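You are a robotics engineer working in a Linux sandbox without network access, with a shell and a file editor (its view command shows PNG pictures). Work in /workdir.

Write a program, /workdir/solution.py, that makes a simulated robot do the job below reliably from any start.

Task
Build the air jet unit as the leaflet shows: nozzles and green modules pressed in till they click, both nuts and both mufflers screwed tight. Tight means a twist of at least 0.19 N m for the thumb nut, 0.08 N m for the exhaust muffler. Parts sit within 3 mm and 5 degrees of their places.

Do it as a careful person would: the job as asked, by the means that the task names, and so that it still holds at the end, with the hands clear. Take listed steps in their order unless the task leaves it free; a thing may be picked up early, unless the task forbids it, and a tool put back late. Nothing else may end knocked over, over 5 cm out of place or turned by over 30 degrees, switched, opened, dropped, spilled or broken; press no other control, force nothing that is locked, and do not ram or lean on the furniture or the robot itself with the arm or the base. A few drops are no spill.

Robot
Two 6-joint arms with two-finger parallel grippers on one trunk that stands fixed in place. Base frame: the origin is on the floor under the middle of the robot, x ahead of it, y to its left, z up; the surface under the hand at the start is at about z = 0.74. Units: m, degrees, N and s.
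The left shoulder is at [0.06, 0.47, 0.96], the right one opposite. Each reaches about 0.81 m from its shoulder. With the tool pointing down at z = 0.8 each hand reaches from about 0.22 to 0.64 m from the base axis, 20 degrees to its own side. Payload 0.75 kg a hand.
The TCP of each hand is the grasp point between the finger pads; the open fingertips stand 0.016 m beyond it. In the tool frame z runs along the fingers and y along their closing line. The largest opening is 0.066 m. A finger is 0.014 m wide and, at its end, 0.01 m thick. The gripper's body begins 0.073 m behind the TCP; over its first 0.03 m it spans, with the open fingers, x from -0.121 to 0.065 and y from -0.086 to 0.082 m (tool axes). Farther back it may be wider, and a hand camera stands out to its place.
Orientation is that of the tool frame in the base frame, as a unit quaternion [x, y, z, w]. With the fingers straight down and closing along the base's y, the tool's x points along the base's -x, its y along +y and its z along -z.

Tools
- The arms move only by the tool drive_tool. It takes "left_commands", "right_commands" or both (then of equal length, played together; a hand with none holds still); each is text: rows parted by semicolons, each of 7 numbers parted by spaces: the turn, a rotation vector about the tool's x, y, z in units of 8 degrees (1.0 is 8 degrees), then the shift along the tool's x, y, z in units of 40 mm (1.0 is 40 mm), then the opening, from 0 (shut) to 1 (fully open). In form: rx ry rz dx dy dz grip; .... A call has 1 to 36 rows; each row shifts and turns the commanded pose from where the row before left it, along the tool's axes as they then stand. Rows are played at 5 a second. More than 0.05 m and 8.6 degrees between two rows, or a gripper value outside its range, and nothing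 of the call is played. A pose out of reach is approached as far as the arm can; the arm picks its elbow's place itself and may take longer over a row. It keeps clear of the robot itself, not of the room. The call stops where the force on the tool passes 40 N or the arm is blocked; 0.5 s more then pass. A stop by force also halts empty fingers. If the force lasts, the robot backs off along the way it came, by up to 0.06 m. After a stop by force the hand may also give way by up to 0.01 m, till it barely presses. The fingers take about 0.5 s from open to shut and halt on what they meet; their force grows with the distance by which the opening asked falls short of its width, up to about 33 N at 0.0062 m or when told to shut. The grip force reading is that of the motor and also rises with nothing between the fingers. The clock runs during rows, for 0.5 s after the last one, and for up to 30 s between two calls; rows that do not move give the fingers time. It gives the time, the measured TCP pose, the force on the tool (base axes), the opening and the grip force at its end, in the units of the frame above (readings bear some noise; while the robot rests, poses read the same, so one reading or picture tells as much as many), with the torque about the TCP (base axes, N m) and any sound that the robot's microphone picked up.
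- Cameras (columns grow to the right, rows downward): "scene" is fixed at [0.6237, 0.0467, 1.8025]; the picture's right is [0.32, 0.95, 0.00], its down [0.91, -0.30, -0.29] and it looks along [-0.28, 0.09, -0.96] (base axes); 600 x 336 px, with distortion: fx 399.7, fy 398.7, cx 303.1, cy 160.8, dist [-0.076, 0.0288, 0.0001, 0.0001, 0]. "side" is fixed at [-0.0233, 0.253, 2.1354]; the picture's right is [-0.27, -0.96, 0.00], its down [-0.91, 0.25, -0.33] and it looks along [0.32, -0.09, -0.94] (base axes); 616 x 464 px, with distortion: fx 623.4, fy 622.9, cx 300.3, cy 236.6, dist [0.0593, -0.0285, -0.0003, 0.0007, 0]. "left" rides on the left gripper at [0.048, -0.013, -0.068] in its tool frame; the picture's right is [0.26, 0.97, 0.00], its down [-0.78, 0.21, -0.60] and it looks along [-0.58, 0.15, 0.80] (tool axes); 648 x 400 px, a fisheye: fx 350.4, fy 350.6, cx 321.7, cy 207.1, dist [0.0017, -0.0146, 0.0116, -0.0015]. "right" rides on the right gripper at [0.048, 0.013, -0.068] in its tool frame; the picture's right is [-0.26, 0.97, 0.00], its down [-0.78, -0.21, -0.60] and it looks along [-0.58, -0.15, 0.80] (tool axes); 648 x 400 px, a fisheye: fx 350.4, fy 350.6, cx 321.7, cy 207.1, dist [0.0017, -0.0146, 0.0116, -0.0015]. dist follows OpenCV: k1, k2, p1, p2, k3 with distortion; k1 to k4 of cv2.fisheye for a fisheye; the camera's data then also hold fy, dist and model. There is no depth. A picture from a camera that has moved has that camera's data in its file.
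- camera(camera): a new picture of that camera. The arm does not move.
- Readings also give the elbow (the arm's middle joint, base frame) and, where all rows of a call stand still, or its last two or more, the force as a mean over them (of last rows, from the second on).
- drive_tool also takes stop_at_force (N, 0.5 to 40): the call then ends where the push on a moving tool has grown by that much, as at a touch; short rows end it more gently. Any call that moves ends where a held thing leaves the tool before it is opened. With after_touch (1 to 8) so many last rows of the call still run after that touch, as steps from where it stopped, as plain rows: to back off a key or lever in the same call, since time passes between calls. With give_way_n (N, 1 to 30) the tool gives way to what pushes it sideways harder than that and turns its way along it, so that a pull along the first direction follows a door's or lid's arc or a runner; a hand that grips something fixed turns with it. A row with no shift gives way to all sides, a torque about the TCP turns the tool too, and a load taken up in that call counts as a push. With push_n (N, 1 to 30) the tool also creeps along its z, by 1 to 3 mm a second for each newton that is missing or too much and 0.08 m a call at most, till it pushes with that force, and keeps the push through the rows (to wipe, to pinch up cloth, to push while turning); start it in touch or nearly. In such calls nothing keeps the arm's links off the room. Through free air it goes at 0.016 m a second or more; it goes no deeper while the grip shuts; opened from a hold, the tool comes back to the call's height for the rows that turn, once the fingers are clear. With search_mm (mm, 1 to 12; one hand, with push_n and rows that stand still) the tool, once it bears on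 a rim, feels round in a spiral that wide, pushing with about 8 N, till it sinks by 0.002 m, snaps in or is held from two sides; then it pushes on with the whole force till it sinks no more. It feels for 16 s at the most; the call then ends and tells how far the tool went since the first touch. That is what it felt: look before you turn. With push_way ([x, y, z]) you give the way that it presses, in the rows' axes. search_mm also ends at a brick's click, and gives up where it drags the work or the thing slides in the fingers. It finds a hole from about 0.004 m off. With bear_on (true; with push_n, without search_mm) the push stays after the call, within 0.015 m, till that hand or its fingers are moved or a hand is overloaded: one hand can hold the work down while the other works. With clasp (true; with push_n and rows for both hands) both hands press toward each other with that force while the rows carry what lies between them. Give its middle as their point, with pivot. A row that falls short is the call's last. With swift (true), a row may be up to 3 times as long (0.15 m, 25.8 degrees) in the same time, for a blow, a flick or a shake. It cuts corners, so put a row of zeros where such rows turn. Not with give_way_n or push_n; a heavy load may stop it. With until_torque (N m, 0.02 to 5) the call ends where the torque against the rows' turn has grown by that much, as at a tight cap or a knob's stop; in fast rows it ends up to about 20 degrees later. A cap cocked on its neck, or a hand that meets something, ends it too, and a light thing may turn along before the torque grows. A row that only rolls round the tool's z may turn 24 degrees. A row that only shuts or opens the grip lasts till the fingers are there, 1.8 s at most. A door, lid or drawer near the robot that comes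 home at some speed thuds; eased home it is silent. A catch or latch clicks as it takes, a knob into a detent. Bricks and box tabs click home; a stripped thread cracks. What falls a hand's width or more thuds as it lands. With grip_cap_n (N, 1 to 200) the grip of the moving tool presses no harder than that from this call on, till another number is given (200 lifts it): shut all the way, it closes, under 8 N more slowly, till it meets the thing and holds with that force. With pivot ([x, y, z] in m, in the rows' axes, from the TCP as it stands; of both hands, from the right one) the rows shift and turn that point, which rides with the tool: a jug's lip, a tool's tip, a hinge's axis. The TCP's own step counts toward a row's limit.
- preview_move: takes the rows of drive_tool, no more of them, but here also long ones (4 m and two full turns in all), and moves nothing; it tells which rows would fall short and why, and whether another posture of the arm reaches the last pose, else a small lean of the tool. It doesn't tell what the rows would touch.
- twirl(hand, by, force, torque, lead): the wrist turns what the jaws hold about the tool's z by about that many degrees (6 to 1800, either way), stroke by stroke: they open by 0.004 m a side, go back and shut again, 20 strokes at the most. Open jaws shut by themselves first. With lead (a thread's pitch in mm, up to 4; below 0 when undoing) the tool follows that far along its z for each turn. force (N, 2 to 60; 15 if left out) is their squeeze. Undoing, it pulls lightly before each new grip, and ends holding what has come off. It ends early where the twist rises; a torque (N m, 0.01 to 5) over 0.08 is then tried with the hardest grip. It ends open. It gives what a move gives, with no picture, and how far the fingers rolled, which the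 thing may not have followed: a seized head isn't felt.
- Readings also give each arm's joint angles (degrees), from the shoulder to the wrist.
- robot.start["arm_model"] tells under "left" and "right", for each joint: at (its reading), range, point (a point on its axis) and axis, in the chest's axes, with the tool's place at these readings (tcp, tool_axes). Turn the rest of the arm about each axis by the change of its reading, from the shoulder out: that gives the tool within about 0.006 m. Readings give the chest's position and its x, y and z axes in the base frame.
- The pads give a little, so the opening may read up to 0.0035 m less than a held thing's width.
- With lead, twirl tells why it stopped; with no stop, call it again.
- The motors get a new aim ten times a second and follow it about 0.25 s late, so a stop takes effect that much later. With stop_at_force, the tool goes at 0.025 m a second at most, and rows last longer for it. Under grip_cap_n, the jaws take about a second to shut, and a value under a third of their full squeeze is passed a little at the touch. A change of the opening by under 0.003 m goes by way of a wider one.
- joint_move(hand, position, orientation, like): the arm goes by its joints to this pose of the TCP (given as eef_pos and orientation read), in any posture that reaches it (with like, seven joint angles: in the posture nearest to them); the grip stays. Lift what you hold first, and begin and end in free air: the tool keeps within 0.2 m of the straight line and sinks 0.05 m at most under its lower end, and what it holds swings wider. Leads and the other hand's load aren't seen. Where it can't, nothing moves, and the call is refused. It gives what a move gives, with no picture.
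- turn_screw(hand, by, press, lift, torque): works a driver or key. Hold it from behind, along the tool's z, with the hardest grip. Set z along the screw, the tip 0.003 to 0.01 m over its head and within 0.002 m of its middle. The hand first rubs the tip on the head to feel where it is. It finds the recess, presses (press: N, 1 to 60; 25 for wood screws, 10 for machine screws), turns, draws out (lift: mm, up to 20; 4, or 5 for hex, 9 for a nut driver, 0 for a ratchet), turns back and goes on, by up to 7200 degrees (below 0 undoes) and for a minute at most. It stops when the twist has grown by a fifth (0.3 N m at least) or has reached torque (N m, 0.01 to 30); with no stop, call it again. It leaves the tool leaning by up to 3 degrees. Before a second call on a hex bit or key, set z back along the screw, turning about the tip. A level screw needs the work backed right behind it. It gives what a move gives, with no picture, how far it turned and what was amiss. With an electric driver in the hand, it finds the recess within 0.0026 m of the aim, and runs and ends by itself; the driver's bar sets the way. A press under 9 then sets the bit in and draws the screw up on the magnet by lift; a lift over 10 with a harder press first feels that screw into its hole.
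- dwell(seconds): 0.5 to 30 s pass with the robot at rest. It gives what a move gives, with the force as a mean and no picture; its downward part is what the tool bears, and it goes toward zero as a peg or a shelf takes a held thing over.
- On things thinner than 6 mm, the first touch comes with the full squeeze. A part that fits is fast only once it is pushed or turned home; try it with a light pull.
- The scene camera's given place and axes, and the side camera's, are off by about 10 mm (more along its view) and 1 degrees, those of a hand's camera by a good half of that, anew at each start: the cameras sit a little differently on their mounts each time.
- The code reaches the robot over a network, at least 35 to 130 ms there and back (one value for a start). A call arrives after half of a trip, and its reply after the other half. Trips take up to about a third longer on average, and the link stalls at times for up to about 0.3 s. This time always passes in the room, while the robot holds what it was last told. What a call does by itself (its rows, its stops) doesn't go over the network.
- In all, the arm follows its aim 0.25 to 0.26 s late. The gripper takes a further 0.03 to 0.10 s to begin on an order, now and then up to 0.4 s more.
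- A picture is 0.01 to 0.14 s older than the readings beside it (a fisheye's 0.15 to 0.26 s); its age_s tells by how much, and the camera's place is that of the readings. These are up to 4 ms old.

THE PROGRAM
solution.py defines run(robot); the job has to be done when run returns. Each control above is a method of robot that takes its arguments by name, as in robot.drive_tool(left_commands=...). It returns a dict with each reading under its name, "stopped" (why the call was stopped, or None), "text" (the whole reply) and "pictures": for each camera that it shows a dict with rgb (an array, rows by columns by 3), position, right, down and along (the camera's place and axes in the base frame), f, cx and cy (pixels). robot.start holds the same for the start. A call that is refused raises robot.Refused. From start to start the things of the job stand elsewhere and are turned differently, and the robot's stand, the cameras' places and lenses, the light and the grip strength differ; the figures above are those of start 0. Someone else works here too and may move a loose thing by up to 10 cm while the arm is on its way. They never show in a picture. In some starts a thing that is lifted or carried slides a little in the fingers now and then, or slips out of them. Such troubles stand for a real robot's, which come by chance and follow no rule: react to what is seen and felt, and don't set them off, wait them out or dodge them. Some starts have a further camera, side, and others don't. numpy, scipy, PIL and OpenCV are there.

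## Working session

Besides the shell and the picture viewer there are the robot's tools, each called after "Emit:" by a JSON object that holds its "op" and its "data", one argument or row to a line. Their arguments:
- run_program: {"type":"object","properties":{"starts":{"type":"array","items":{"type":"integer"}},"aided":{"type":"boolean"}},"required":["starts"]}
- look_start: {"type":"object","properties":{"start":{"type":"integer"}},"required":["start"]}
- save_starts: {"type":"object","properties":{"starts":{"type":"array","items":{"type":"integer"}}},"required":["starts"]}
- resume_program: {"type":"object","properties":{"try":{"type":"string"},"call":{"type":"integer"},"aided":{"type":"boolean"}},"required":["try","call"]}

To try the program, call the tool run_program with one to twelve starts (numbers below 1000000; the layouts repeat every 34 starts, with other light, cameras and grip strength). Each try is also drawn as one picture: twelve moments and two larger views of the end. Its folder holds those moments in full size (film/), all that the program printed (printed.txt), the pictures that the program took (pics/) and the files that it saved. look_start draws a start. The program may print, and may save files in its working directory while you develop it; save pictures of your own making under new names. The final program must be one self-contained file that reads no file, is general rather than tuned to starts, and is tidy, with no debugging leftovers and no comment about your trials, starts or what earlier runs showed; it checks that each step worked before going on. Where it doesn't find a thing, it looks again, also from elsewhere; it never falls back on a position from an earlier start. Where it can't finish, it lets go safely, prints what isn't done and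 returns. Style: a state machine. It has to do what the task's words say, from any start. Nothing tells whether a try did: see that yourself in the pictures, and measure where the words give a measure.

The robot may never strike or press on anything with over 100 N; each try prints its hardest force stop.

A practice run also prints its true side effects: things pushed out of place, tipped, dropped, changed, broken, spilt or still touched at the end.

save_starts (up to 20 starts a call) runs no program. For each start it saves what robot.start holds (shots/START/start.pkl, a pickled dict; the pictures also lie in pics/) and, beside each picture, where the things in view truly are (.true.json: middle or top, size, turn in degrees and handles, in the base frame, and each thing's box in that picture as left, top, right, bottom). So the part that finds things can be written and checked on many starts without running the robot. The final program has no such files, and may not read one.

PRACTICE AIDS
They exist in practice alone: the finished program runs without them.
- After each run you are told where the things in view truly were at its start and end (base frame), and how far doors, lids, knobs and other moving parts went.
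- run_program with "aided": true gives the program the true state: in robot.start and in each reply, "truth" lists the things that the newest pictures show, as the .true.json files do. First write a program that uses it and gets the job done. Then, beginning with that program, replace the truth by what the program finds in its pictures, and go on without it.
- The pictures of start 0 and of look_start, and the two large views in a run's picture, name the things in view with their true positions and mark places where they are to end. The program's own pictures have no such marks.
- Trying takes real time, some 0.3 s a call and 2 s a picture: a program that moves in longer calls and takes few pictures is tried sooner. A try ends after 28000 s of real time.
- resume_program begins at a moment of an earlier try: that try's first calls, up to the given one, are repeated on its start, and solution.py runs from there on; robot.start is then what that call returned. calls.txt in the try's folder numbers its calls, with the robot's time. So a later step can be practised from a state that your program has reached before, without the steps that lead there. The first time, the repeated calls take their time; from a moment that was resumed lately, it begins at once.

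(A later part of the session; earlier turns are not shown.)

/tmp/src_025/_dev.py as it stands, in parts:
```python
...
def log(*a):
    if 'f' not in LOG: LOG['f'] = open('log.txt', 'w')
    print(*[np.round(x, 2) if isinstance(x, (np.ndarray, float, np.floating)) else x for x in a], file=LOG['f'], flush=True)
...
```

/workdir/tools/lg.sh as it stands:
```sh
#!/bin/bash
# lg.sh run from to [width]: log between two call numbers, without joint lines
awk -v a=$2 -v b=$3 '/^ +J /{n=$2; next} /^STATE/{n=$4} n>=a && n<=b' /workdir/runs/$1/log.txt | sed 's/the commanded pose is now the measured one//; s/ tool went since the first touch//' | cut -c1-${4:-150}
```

View /tmp/s.png

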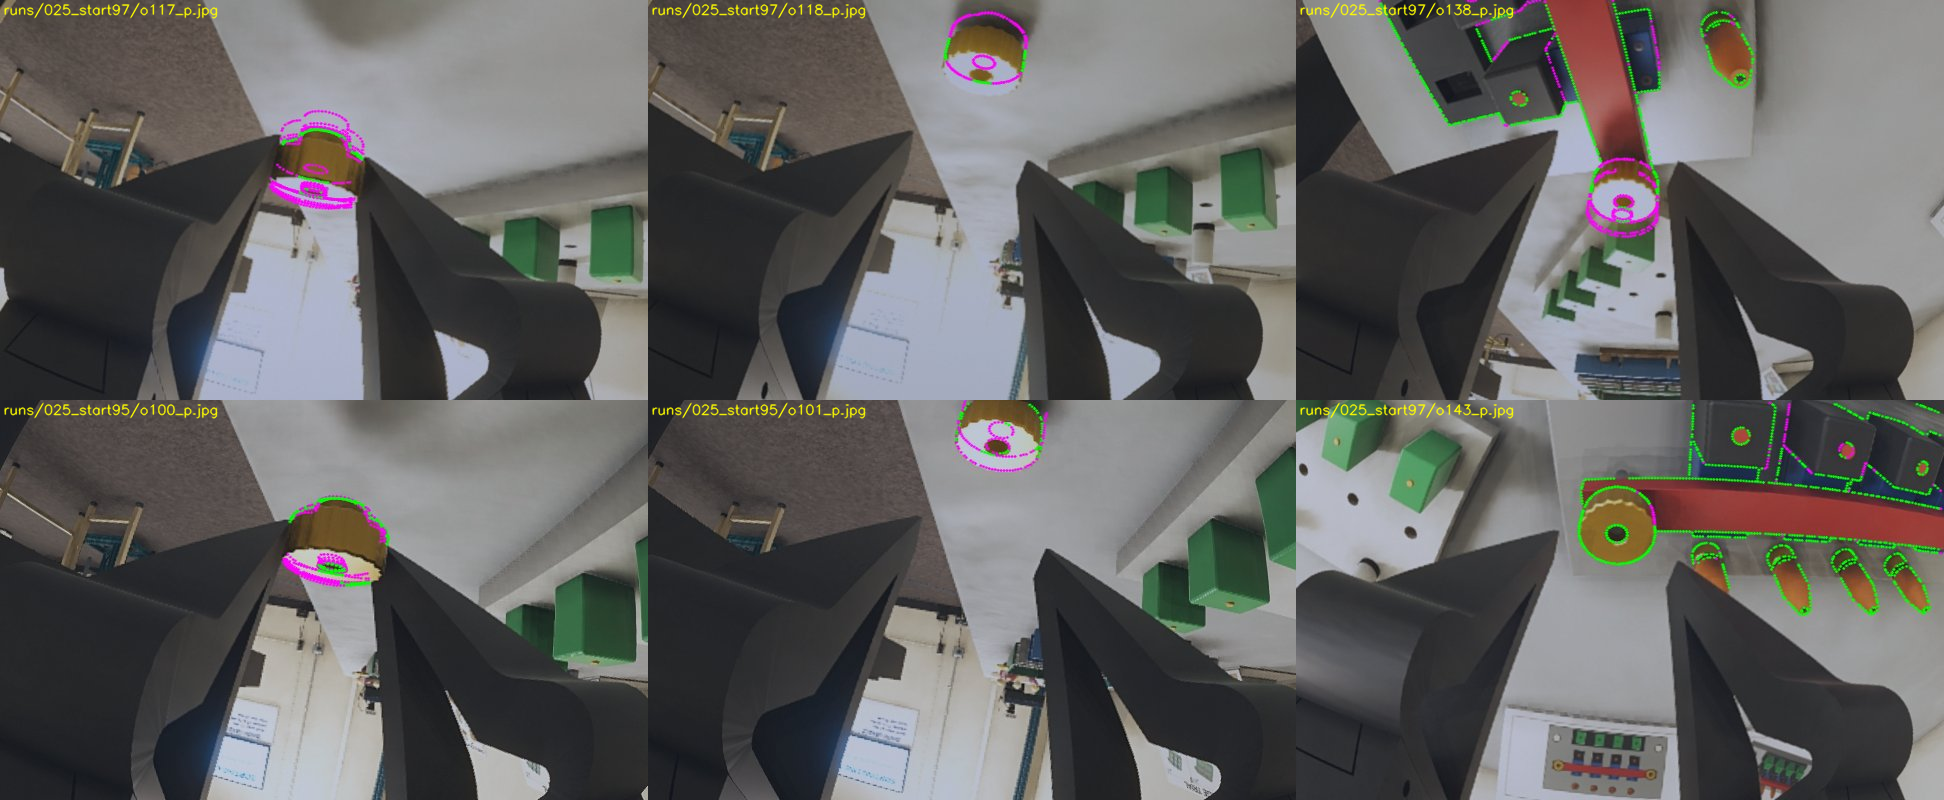

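```bash
cd /workdir; f() { tools/lg.sh $1 $2 $3 150 | grep -v "sighted\|fallen \|slid$"; echo ....; }; f 025_start79 322 372;  f 025_start100 254 280; f 025_start83 886 915
```

```text
   pic 73 call 323 left
   obs manifold 0.63 210 [ 0.26 -0.17 -0.47] [ 0.02 -0.1  -0.07]
   load valve 0.98 159 [-0.93  0.09 -0.65] [ 0.34 -0.83  0.19] 
   settled 3 [-0.08  0.37  0.18] [ 0.14  0.1  -0.21]
   pic 74 call 329 left
   obs manifold 0.57 169 [-0.08 -0.14  0.15] [-0.03 -0.05  0.  ]
   load valve 0.93 144 [-0.98  0.1  -0.62] [ 0.3  -0.69  0.16] 
   aligned [-0.62  0.16  0.55 -0.16  0.15 -0.32]
STATE sink call 329 t 661.3 fit valve
   lower 3.45 6.66 [-2.   1.   2.6]
   lower -1.05 6.82 [-2.3  1.8  6.1]
   STOP left [-7.1  3.5 10.2] the left: [0.0022, -0.001, -0.0001]
   pressed 7 6.99
   lower 2.49 6.9 [-7.6  4.3  4.9]
   lower -2.01 6.85 [-5.8  4.7  9.4]
   STOP left [-1.7  0.9  9.3] the left: [-0.0015, 0.003, 0.0001]
   pressed 7 7.47
   lower 2.97 7.42 [-6.5  4.8  6.5]
   pic 75 call 339 left
   obs manifold 0.67 170 [ 0.41 -0.24 -0.33] [-0.02 -0.11  0.04]
   load valve 0.99 145 [-1.22  0.05 -0.82] [ 0.29  0.9  -0.03] 
   sunk [ 9.66 -5.38  7.23 -1.24 -2.18  1.22]
SETBACK call 339 sink the valve did not go into its seat
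STATE recover call 339 t 704.3 fit valve
STATE carry call 340 t 707.2 fit valve
   drop 2.5 [535.96 153.18 762.  ] True
STATE align call 340 t 707.2 fit valve
   pic 76 call 342 left
   obs manifold 0.69 209 [ 0.13  0.12 -0.17] [-0.   -0.11 -0.04]
   load valve 0.99 136 [-1.22 -0.05 -0.9 ] [ 0.01  1.01 -0.15] 
   settled 2 [ 0.07  0.49 -0.64] [-0.23  0.13  0.16]
   pic 77 call 347 left
   obs manifold 0.59 191 [-0.11 -0.2   0.08] [-0.06 -0.03 -0.04]
   load valve 0.96 132 [-1.19 -0.07 -0.94] [-0.03  1.03 -0.14] 
   aligned [-0.56  0.17 -0.44 -0.35  0.3   0.24]
STATE sink call 347 t 719.2 fit valve
   lower 4.44 7.01 [-0.3 -0.1  1.9]
   lower -0.06 6.96 [-1.6  2.   5.5]
   STOP left [-8.   3.3  8.7] the left: [0.0024, -0.0008, 0.0001]
   pressed 7 7.37
   lower 2.87 7.38 [-5.8  3.   4.6]
   lower -1.63 7.56 [-2.6  1.   8.5]
   STOP left [-1.1  0.3  2.8] the left: [0.0009, 0.0015, -0.0059] | stopped in row 3 (left hand): it sank and bears again, or is held from two sides; 
   pressed 7 2.48
   lower -2.02 2.72 [-3.1  2.2  4. ]
   lower -3.52 2.75 [-5.3  3.3  6.1]
   pic 78 call 358 left
   obs manifold 0.68 149 [ 0.52 -0.81 -0.7 ] [0.07 0.18 0.08]
   load valve 0.97 124 [-1.44 -0.05 -0.7 ] [0.02 2.73 0.19] 
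   sunk [16.08 -6.04  2.63 -1.96 -7.16 -0.42]
SETBACK call 358 sink the valve did not go into its seat
STATE recover call 358 t 761.0 fit valve
STATE carry call 359 t 764.1 fit valve
   drop 2.5 [536.31 152.79 762.  ] True
STATE align call 359 t 764.1 fit valve
   pic 79 call 361 left
   obs manifold 0.73 216 [-0.09  0.27 -0.19] [ 0.05 -0.08 -0.04]
   load valve 0.98 130 [-1.48 -0.06 -0.57] [-0.12  2.66  0.24] 
   unsettled [ 0.29 -1.31  0.75] [-0.45  0.2   0.14]
   pic 80 call 369 left
   obs manifold 0.62 205 [-0.23 -0.37  0.05] [-0.15  0.19  0.09]
   load valve 0.98 125 [-1.53 -0.01 -0.46] [-0.14  2.47  0.32] 
   aligned [-0.31 -1.63  0.81 -0.36  0.45  0.3 ]
   settled 1 [0.52 0.15 0.05] [ 0.19  0.14 -0.01]
   pic 81 call 372 left
   obs manifold 0.6 209 [-0.31  0.19 -0.29] [ 0.01  0.05 -0.13]
   load valve 0.98 134 [-1.44 -0.06 -0.58] [-0.15  2.5   0.28] 
   aligned [ 0.07  0.16  0.02  0.12  0.23 -0.1 ]
STATE sink call 372 t 781.7 fit valve
....
   settled 3 [0.21 0.28 0.58] [-0.07 -0.18  0.18]
   pic 57 call 260 left
   obs manifold 0.96 279 [-0.3  -0.24 -0.17] [ 0.09  0.03 -0.01]
   load valve 0.77 125 [ 0.39  0.21 -0.08] [-1.14 -0.07  0.13] 
   aligned [-0.75 -0.49  0.82 -1.79  0.21  0.6 ]
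STATE sink call 260 t 496.0 fit valve
   lower 3.18 6.48 [-2.7  3.4  4.2]
   lower -1.32 6.19 [-5.1  3.8 11.7]
   STOP left [-6.5  1.6  9.7] the left: [0.0014, 0.0023, 0.0001]
   pressed 7 6.03
   lower 1.53 6.06 [-4.5  2.3  8.7]
   STOP left [ 3.4 -2.3  7. ] the left: [-0.0016, -0.0023, 0.0001]
   pressed 7 6.65
   lower 2.15 6.58 [-2.9  1.9  5.5]
   pic 58 call 269 left
   obs manifold 0.97 230 [-0.65  0.22 -0.35] [ 0.17  0.14 -0.04]
   load valve 0.84 137 [ 0.51  0.03 -0.58] [ 0.67  0.17 -0.25] 
   sunk [ 4.03  9.78  7.45  2.69 -1.4  -1.59]
SETBACK call 269 sink the valve did not go into its seat
STATE recover call 269 t 537.0 fit valve
STATE carry call 270 t 540.1 fit valve
   drop 1.4 [477.11 251.89 762.  ] True
STATE align call 270 t 540.1 fit valve
   pic 59 call 272 left
   obs manifold 0.97 246 [-0.74 -0.05 -0.58] [ 0.1   0.11 -0.01]
   load valve 0.84 138 [ 0.5   0.03 -0.58] [ 0.73  0.14 -0.24] 
   settled 0 [-0.21 -0.48 -0.5 ] [-0.18  0.18  0.  ]
   pic 60 call 275 left
   obs manifold 0.96 265 [-0.13 -0.03  0.23] [ 0.08  0.   -0.05]
   load valve 0.76 123 [ 0.38  0.21 -0.1 ] [-1.21  0.11  0.18] 
   aligned [-0.64 -1.44  0.38 -2.12  0.46  0.46]
   settled 2 [ 0.14 -0.2   0.21] [-0.19  0.15 -0.11]
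   pic 61 call 279 left
   obs manifold 0.95 286 [-0.39  0.08 -0.39] [ 0.07  0.08 -0.02]
   load valve 0.87 143 [ 0.53  0.01 -0.64] [ 0.72  0.11 -0.23] 
   aligned [-0.13  0.94 -0.53  1.77  0.05 -0.5 ]
STATE sink call 279 t 551.1 fit valve
   lower 4.53 5.92 [-3.6  1.4  2.9]
....
STATE carry call 886 t 1500.2 fit module
   drop 0.01 [403.62 206.79 762.9 ] True
STATE align call 886 t 1500.2 fit module
   pic 133 call 889 left
   obs manifold 0.95 426 [-1.41  0.01 -0.2 ] [ 0.2   0.08 -0.13]
   load module 0.93 71 [-0.35 -0.08 -0.83] [ 0.26 -0.15 -0.09] 
   settled 0 [-0.6   0.03 -0.7 ] [ 0.04  0.3  -0.24]
   pic 134 call 892 left
   obs manifold 0.66 241 [-2.12 -0.64  1.31] [0.22 0.01 0.03]
   load module 0.92 70 [-0.31 -0.1  -0.89] [ 0.31 -0.14  0.02] 
   aligned [-2.13 -0.83  1.02 -0.04  0.1   0.08]
   settled 3 [-0.26  0.52  0.81] [ 0.33 -0.27  0.12]
   pic 135 call 897 left
   obs manifold 0.65 240 [-0.8  -0.53  1.08] [0.09 0.04 0.02]
   load module 0.93 71 [-0.31 -0.1  -0.89] [ 0.3  -0.15  0.  ] 
   aligned [-1.17  0.1   1.75  0.15 -0.28  0.19]
STATE sink call 897 t 1512.0 fit module
   lower 3.55 6.82 [-0.7  0.7  8.8]
STATE click call 898 t 1513.5 fit module
   STOP left [-1.  -1.7  8.7] the left: [-0.0002, -0.0002, -0.0001]
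   pressed 20 7.23
   pic 136 call 901 left
   obs manifold 0.7 258 [-0.54 -0.16  0.62] [ 0.07  0.06 -0.05]
   load module 1.0 77 [-0.38 -0.05 -0.84] [ 0.31 -0.06 -0.26] 
   sunk [ 2.33  2.2   6.49  0.24 -0.85 -1.42]
   STOP left [ 2.7 -5.1  7.8] the left: [0.0002, -0.0001, 0.0]
   pressed 28 7.14
   pic 137 call 904 left
   obs manifold 0.67 281 [-0.38 -0.31  0.91] [-0.09  0.11 -0.01]
   load module 0.96 73 [-0.38 -0.08 -0.89] [ 0.34  0.08 -0.27] 
   sunk [ 4.38  4.29  6.28  1.35 -2.23 -1.51]
SETBACK call 904 click the module did not go into its seat
STATE recover call 904 t 1549.5 fit module
STATE carry call 905 t 1552.1 fit module
   drop 0.01 [401.6  206.56 762.9 ] True
STATE align call 905 t 1552.1 fit module
   pic 138 call 907 left
   obs manifold 0.65 286 [-1.11 -0.61  1.55] [-0.13  0.08 -0.1 ]
   load module 0.91 70 [-0.36 -0.05 -0.88] [ 0.38  0.04 -0.16] 
   settled 0 [-0.23  0.48 -1.44] [0.24 0.28 0.23]
   pic 139 call 910 left
   obs manifold 0.65 240 [-0.32 -0.45  0.48] [ 0.06  0.06 -0.05]
   load module 0.93 71 [-0.27 -0.1  -1.01] [ 0.36 -0.06 -0.09] 
   aligned [-0.28  0.17 -1.01  0.12  0.21  0.29]
STATE sink call 910 t 1556.2 fit module
   lower 6.31 6.62 [-0.8  1.1  4.6]
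   lower 3 6.6 [-4.   2.4  8. ]
STATE click call 912 t 1558.9 fit module
      [913] ['heard: snap']
   STOP left [-0.4 -0.8  0.6] the left: [0.0017, 0.001, -0.008] | heard: snap | stopped in row 3 (left hand): it sank and bears again, or is held from
   pressed 20 -0.83
STATE release call 914 t 1565.0 fit module
....
```

```bash
cd /workdir; tools/lg.sh 025_start79 1064 1300 130 | grep "STATE\|SETB\|pick\|drop\|heard\|found\|sunk\|part mod\|pressed" | grep -v "STOP" | head -110
```

```text
STATE search call 1064 t 1935.2 fit module
found manifold [472.39 145.44] 2.73
STATE carry call 1067 t 1939.5 fit module
   drop 0.85 [537.84  95.5  762.9 ] True
STATE align call 1067 t 1939.5 fit module
STATE sink call 1078 t 1955.2 fit module
STATE click call 1080 t 1958.0 fit module
      [1081] ['heard: snap']
   pressed 20 0.33
STATE release call 1082 t 1962.0 fit module
STATE review call 1084 t 1965.3 fit module
SETBACK call 1085 review the manifold is not where it was
STATE recover call 1085 t 1965.3 fit module
STATE search call 1086 t 1968.2 fit module
found manifold [472.41 145.37] 2.7
STATE choose call 1089 t 1972.4 fit module
STATE search call 1089 t 1972.4 fit module
STATE retrieve call 1138 t 2068.5 fit module
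found fallen module [538.58  94.29 762.  ] 0.0
STATE choose call 1195 t 2235.9 fit module
   pick 1.35 left tilt 12.0 across 20 [538.47  95.95 796.11]
STATE approach call 1195 t 2235.9 fit module
   part module 0.9 82 [-0.34 -0.59  0.04] [ 0.18 -0.13 -1.05]
STATE grip call 1198 t 2254.9 fit module
STATE sink call 1202 t 2260.2 fit module
STATE click call 1202 t 2260.2 fit module
   pressed 20 -0.91
   sunk [-1.04  0.78 -1.2  -0.7   0.9   1.45]
   pressed 28 -0.82
   sunk [-0.72  0.12 -0.32 -0.87  2.77  1.52]
   pressed 30 -2.64
   sunk [-1.46  2.9  -2.86  0.2   2.65  1.61]
STATE release call 1211 t 2301.5 fit module
STATE review call 1213 t 2305.9 fit module
   part module 0.91 106 [-0.1  -0.32 -0.09] [ 0.38 -0.66  0.79]
STATE choose call 1214 t 2305.9 fit muffler
   pick 0.52 left tilt 12.0 across 17 [461.78   2.56 781.11]
STATE approach call 1214 t 2305.9 fit muffler
STATE grip call 1217 t 2311.1 fit muffler
STATE lift call 1225 t 2320.9 fit muffler
STATE carry call 1227 t 2323.1 fit muffler
   drop 0.48 [359.2   94.73 762.3 ] True
STATE align call 1227 t 2323.1 fit muffler
STATE sink call 1233 t 2330.1 fit muffler
   sunk [ 0.49  0.02  2.69  0.11 -0.06 -0.17]
STATE start_thread call 1237 t 2334.4 fit muffler
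STATE release call 1238 t 2340.9 fit muffler
STATE review call 1240 t 2344.2 fit muffler
STATE choose call 1241 t 2344.2 fit muffler
   pick 2.61 right tilt 24.0 across 17 [468.23 -93.14 781.46]
STATE approach call 1241 t 2344.2 fit muffler
STATE grip call 1246 t 2357.4 fit muffler
STATE lift call 1250 t 2363.1 fit muffler
STATE carry call 1252 t 2365.3 fit muffler
   drop 2.45 [520.  20. 740.] False
STATE set_down call 1252 t 2365.3 fit muffler
STATE choose call 1262 t 2380.6 fit muffler
   pick 1.28 left tilt 18.0 across 17 [521.54  27.53 774.38]
STATE approach call 1262 t 2380.6 fit muffler
STATE grip call 1267 t 2393.7 fit muffler
STATE lift call 1274 t 2402.9 fit muffler
STATE carry call 1276 t 2405.1 fit muffler
   drop 1.09 [591.19 105.87 762.3 ] True
STATE align call 1276 t 2405.1 fit muffler
STATE sink call 1282 t 2413.3 fit muffler
   sunk [ 0.41  0.32  2.88 -0.19  0.73 -0.12]
STATE start_thread call 1286 t 2417.3 fit muffler
STATE release call 1287 t 2419.5 fit muffler
STATE review call 1289 t 2422.6 fit muffler
SETBACK call 1290 review the manifold is not where it was
STATE recover call 1290 t 2422.6 fit muffler
STATE search call 1291 t 2425.5 fit muffler
found manifold [473.06 145.09] 2.7
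STATE choose call 1294 t 2429.5 fit muffler
STATE search call 1294 t 2429.5 fit muffler
```

```bash
cd /workdir; tools/lg.sh 025_start79 924 962 130 | grep -v "obs man\|slid$\|sighted\|  fallen\|settled" | head -70
```

```text
   pic 151 call 925 left
   pic 152 call 928 left
found fallen module [496.18  91.86 771.36] 30.49
STATE choose call 928 t 1674.3 fit module
   pick 1.99 left tilt 18.0 across 20 [495.09 107.14 802.24]
STATE approach call 928 t 1674.3 fit module
   pic 153 call 931 left
   part module 0.92 85 [-0.52 -0.07 -0.01] [ 0.09 -0.19 -0.65]
STATE grip call 931 t 1694.4 fit module
   shut 18.9 33.1 [-3.3  2.6  0.3]
STATE lift call 934 t 1699.1 fit module
   pic 154 call 936 left
   load module 0.86 72 [-0.33  0.2  -0.32] [ 0.12 -0.55 -0.03] 
STATE carry call 936 t 1701.3 fit module
   drop 1.5 [580. 340. 740.] False
STATE set_down call 936 t 1701.3 fit module
   pic 155 call 939 left
   load module 0.88 90 [-0.77  0.09 -0.13] [ 0.25  0.06 -0.13] 
   lower -0.68 0.51 [-4.5  2.2  2.9]
   lower -3 0.52 [-1.9  0.6  2.6]
   lower -4.5 0.46 [-2.2  0.2  6.1]
   pic 156 call 947 left
   obs module 0.88 82 [ 0.61  0.22 -0.03] [-0.04 -0.    0.31]
STATE choose call 947 t 1720.6 fit module
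   pick 0.41 left tilt 0.0 across 20 [584.71 338.87 773.  ]
STATE approach call 947 t 1720.6 fit module
   pic 157 call 949 left
   obs module 0.95 80 [-0.49  0.09  0.18] [-0.01  0.03  0.07]
STATE grip call 949 t 1724.4 fit module
   shut 19.0 33.2 [-2.6  0.2  0.7]
STATE lift call 953 t 1730.3 fit module
   pic 158 call 955 left
   load module 1.0 84 [-0.32 -0.03 -0.32] [-0.26  0.08  0.54] 
STATE carry call 955 t 1732.5 fit module
   drop 0.41 [495.65  92.19 762.9 ] True
STATE align call 955 t 1732.5 fit module
   pic 159 call 958 left
   load module 0.81 67 [ 0.04 -0.03 -0.93] [-0.    0.93  0.44] 
   pic 160 call 963 left
SETBACK call 963 align the manifold is not where it was
```

```bash
cd /workdir; tools/lg.sh 025_start79 963 1020 130 | grep "STATE\|SETB\|pick\|drop\|heard\|found\|sunk\|part mod\|pressed\|align\|lower" | grep -v "STOP" | head -60
```

```text
STATE recover call 963 t 1743.1 fit module
STATE search call 964 t 1746.6 fit module
found manifold [472.34 145.34] 2.77
STATE carry call 967 t 1751.0 fit module
   drop 0.41 [495.88  93.42 762.9 ] True
STATE align call 967 t 1751.0 fit module
SETBACK call 975 align the manifold is not where it was
STATE recover call 975 t 1764.7 fit module
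STATE search call 976 t 1768.2 fit module
found manifold [472.57 145.31] 2.75
STATE carry call 979 t 1772.6 fit module
   drop 0.41 [496.09  93.38 762.9 ] True
STATE align call 979 t 1772.6 fit module
SETBACK call 987 align the manifold is not where it was
STATE recover call 987 t 1786.4 fit module
STATE release call 987 t 1786.4 fit module
STATE review call 989 t 1790.6 fit module
   part module 0.58 59 [-0.82  1.53 -0.08] [-1.69  3.01  0.53]
   part module 0.49 41 [-0.03  2.19 -1.99] [-2.49  0.75  1.5 ]
   part module 0.49 41 [-0.19  3.   -3.22] [-3.09 -0.34  1.32]
STATE choose call 990 t 1790.6 fit module
   pick 2.41 left tilt 24.0 across 28 [ 367.01 -118.46  780.46]
STATE approach call 990 t 1790.6 fit module
   part module 0.99 102 [-0.23 -0.02 -0.04] [ 0.04  0.04 -0.06]
STATE grip call 993 t 1799.7 fit module
STATE lift call 1001 t 1810.2 fit module
STATE carry call 1003 t 1812.5 fit module
   drop 2.08 [600. 280. 740.] False
STATE set_down call 1003 t 1812.5 fit module
   lower -0.27 0.71 [-2.   1.5  1.7]
   lower -3 0.44 [-3.5  2.6  5.3]
STATE choose call 1013 t 1830.3 fit module
   pick 0.91 left tilt 6.0 across 20 [600.6  280.41 773.64]
STATE approach call 1013 t 1830.3 fit module
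STATE grip call 1016 t 1837.0 fit module
STATE lift call 1019 t 1841.4 fit module
```

```bash
cd /workdir; python3 - <<'E'
import re,glob,numpy as np,collections
C=collections.defaultdict(collections.Counter)
for r in sorted(glob.glob('runs/025_*')+glob.glob('runs/022_*')+glob.glob('runs/021_*')):
    T=open(r+'/log.txt').read()
    S=re.split(r'(?m)^STATE ',T)
    for k,s in enumerate(S):
        h=s.split('\n')[0].split()
        if h and h[0] in('sink','click','sink_bar','bed_bar'):
            if h[0]=='sink' and h[-1] in('nozzle','module'): continue
            n=len(re.findall('   pressed',s)) if 'bar' not in h[0] else len(re.findall('   sunk',s))
            C[h[0]+' '+h[-1]][(n,'FAIL' if 'SETBACK' in s else 'ok')]+=1
            if h[0]=='sink' and n:
                al=re.findall(r'aligned \[(.*)\]',S[k-1])
                print(r[9:],h[-1],n,'FAIL' if 'SETBACK' in s else 'ok',al[-1:],re.findall(r'sunk \[(.*)\]',s))
for k,v in C.items(): print(k,sorted(v.items()))
E
```

```text
start28 muffler 2 ok ['-0.47 -0.59 -1.23 -0.54 -0.03  0.03'] ['-0.36 -0.45  4.34 -0.29  0.95  1.15']
start29 nut 1 ok ['-0.45 -0.78 -0.07 -0.1  -0.21  0.22'] [' 0.07 -0.06  5.07 -0.18 -1.37  0.23']
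start45 muffler 1 ok [' 0.78  0.36 -0.26 -0.27 -0.69 -0.19'] ['0.47 0.05 2.87 0.2  0.01 0.4 ']
start49 nut 1 ok [' 0.41 -0.39  0.15  0.01  0.39 -0.05'] [' 0.04 -0.    4.86  0.05 -0.29  0.19']
start49 nut 1 ok ['-0.9   0.04  0.29 -0.39  0.82  0.05'] [' 0.52 -0.3   5.06  0.98 -1.04 -0.05']
start50 valve 1 ok [' 0.35  0.09  0.42  0.03  0.18 -0.16'] ['-0.3   0.55  0.15  0.52 -1.52  0.55']
start50 valve 2 ok ['-0.11  0.95 -0.34  0.24  0.   -0.14'] ['-0.38 -0.02  0.78  0.47 -3.16 -0.54']
start50 muffler 1 ok ['-0.28  1.22  1.73  0.22 -0.01  0.05'] ['-0.86  0.2   2.99  0.26  5.3  -0.11']
start52 valve 1 ok ['-0.5  -0.55 -0.33  0.37 -0.14 -0.43'] [' 0.48  0.21 -0.06  0.14 -0.19  0.17']
start54 valve 1 ok ['-0.01  0.16 -0.07 -0.09 -0.01 -0.07'] ['-0.59  0.53 -0.2   0.23  0.57 -0.28']
start54 valve 1 ok [' 0.82 -0.08  0.72  0.13 -0.31 -0.28'] [' 0.15 -0.28  0.12  0.05  0.6   0.17']
start55 valve 1 ok [' 0.01  0.29  0.81  0.19 -0.36 -0.14'] ['-0.09  0.25  0.81 -0.9  -0.76 -1.84']
start55 valve 1 ok [' 0.09  0.12 -0.89 -0.15 -0.26 -0.2 '] [' 0.93  0.3   0.32 -0.58  0.08  0.06']
start55 nut 1 ok ['-0.08 -0.81  0.32 -0.15 -0.13 -0.41'] ['-0.02 -0.97  5.69 -0.24  0.    0.59']
start55 muffler 1 ok ['-0.69 -0.54  0.26 -0.38 -0.38  0.01'] ['-0.1  -0.13  2.81 -0.2  -0.12  0.18']
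start57 valve 1 ok [' 0.33  0.35 -0.88 -0.11 -0.07  0.18'] [' 0.44  0.97  0.14  0.68 -2.25  0.09']
start57 nut 1 ok [' 0.27 -0.18  0.61 -0.09 -0.11  0.1 '] [' 0.68  0.15  4.68 -0.06 -0.64 -0.09']
start58 muffler 1 ok [' 0.62 -0.32 -0.65 -0.51 -0.12  0.34'] [' 0.66  0.22  1.6   0.16  0.4  -0.09']
start66 nut 1 ok ['-0.73  0.35 -0.12  0.27  0.21 -0.09'] ['-0.05 -0.76  4.79  0.12 -0.14 -0.09']
start66 muffler 1 ok [' 0.12 -0.2  -0.94 -0.42 -0.81  0.35'] [' 0.46  0.25  1.75  0.19  0.63 -1.64']
start100 valve 2 FAIL ['-0.75 -0.49  0.82 -1.79  0.21  0.6 '] [' 4.03  9.78  7.45  2.69 -1.4  -1.59']
start100 valve 1 ok ['-0.13  0.94 -0.53  1.77  0.05 -0.5 '] [' 0.8   0.52  0.85 -0.77 -1.57  0.13']
start68 valve 1 ok [' 0.05 -0.61  0.14 -0.18 -0.14 -0.13'] ['-0.51 -0.3   0.15  0.29 -0.17  0.1 ']
start68 valve 1 ok [' 0.26  0.33 -0.25 -0.27 -0.22 -0.03'] ['-0.13 -0.84 -0.3  -0.41  0.18 -0.85']
start74 valve 1 ok [' 0.64 -0.01  0.26  0.12 -0.42 -0.06'] ['-0.42 -0.26  0.17  0.72  0.11  0.02']
start74 nut 1 ok ['-0.49  0.92 -0.81  0.2   0.21 -0.21'] [' 0.84  0.18  5.31  0.43 -1.18  0.5 ']
start79 valve 1 ok ['-0.91  0.19 -1.12  0.63 -0.1   0.15'] [' 0.96 -0.57 -1.16 -0.97 -1.53 -0.27']
start79 valve 1 ok ['-0.46 -0.43 -0.03 -0.03 -0.26  0.02'] ['-0.22 -0.42 -0.02 -0.19  0.55 -0.53']
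start79 valve 2 FAIL ['-0.62  0.16  0.55 -0.16  0.15 -0.32'] [' 9.66 -5.38  7.23 -1.24 -2.18  1.22']
start79 valve 2 FAIL ['-0.56  0.17 -0.44 -0.35  0.3   0.24'] ['16.08 -6.04  2.63 -1.96 -7.16 -0.42']
start83 valve 1 ok [' 0.35 -0.07 -0.01 -0.07  0.32  0.12'] [' 0.29  0.29  0.29  1.37 -1.7   0.51']
start83 muffler 1 ok ['-0.09  0.29 -0.68 -0.21 -0.23  0.07'] ['-0.   -0.26  3.16 -0.16  0.16 -0.08']
start85 valve 1 ok ['-0.78 -0.19  0.99 -0.02  0.12 -0.09'] [' 0.07 -0.88 -0.32 -0.36 -0.36  0.21']
start86 valve 1 ok ['-0.28  0.2   0.4   0.04 -0.02  0.08'] ['-0.03  0.86  0.03  0.19 -0.15 -1.21']
start86 nut 1 ok [' 0.59  0.46 -0.25  0.14 -0.58  0.07'] ['-0.67  0.54  6.4  -0.13 -0.18  0.24']
start86 muffler 1 ok ['-0.61 -0.69  0.47 -0.21 -0.34 -0.04'] ['-0.11  0.06  3.53 -0.74  0.22  0.37']
start95 valve 1 ok [' 0.04 -0.19  0.03  0.36  0.23 -0.05'] ['-0.18  1.35 -0.29  0.71  2.7   0.17']
start95 nut 1 ok [' 0.68 -0.31 -1.67  0.16 -0.32 -0.22'] [' 0.    0.52  4.69 -0.34  0.19  0.37']
start97 nut 2 FAIL ['-0.54  0.2   0.79  0.18 -0.3   0.22'] ['11.64  4.42  5.71 -0.71  0.38 -1.7 ']
click nozzle [((1, 'FAIL'), 2), ((1, 'ok'), 107), ((2, 'ok'), 1)]
sink nut [((0, 'ok'), 37), ((1, 'ok'), 9), ((2, 'FAIL'), 1)]
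click module [((1, 'ok'), 87), ((2, 'FAIL'), 1), ((3, 'ok'), 1)]
sink muffler [((0, 'ok'), 37), ((1, 'ok'), 7), ((2, 'ok'), 1)]
sink valve [((0, 'ok'), 77), ((1, 'ok'), 17), ((2, 'FAIL'), 3), ((2, 'ok'), 1)]
sink_bar bar [((1, 'ok'), 14), ((2, 'ok'), 2), ((3, 'ok'), 5), ((5, 'ok'), 2), ((6, 'FAIL'), 1)]
bed_bar bar [((1, 'ok'), 8), ((2, 'ok'), 10), ((3, 'ok'), 3), ((5, 'ok'), 1), ((6, 'ok'), 1)]
```

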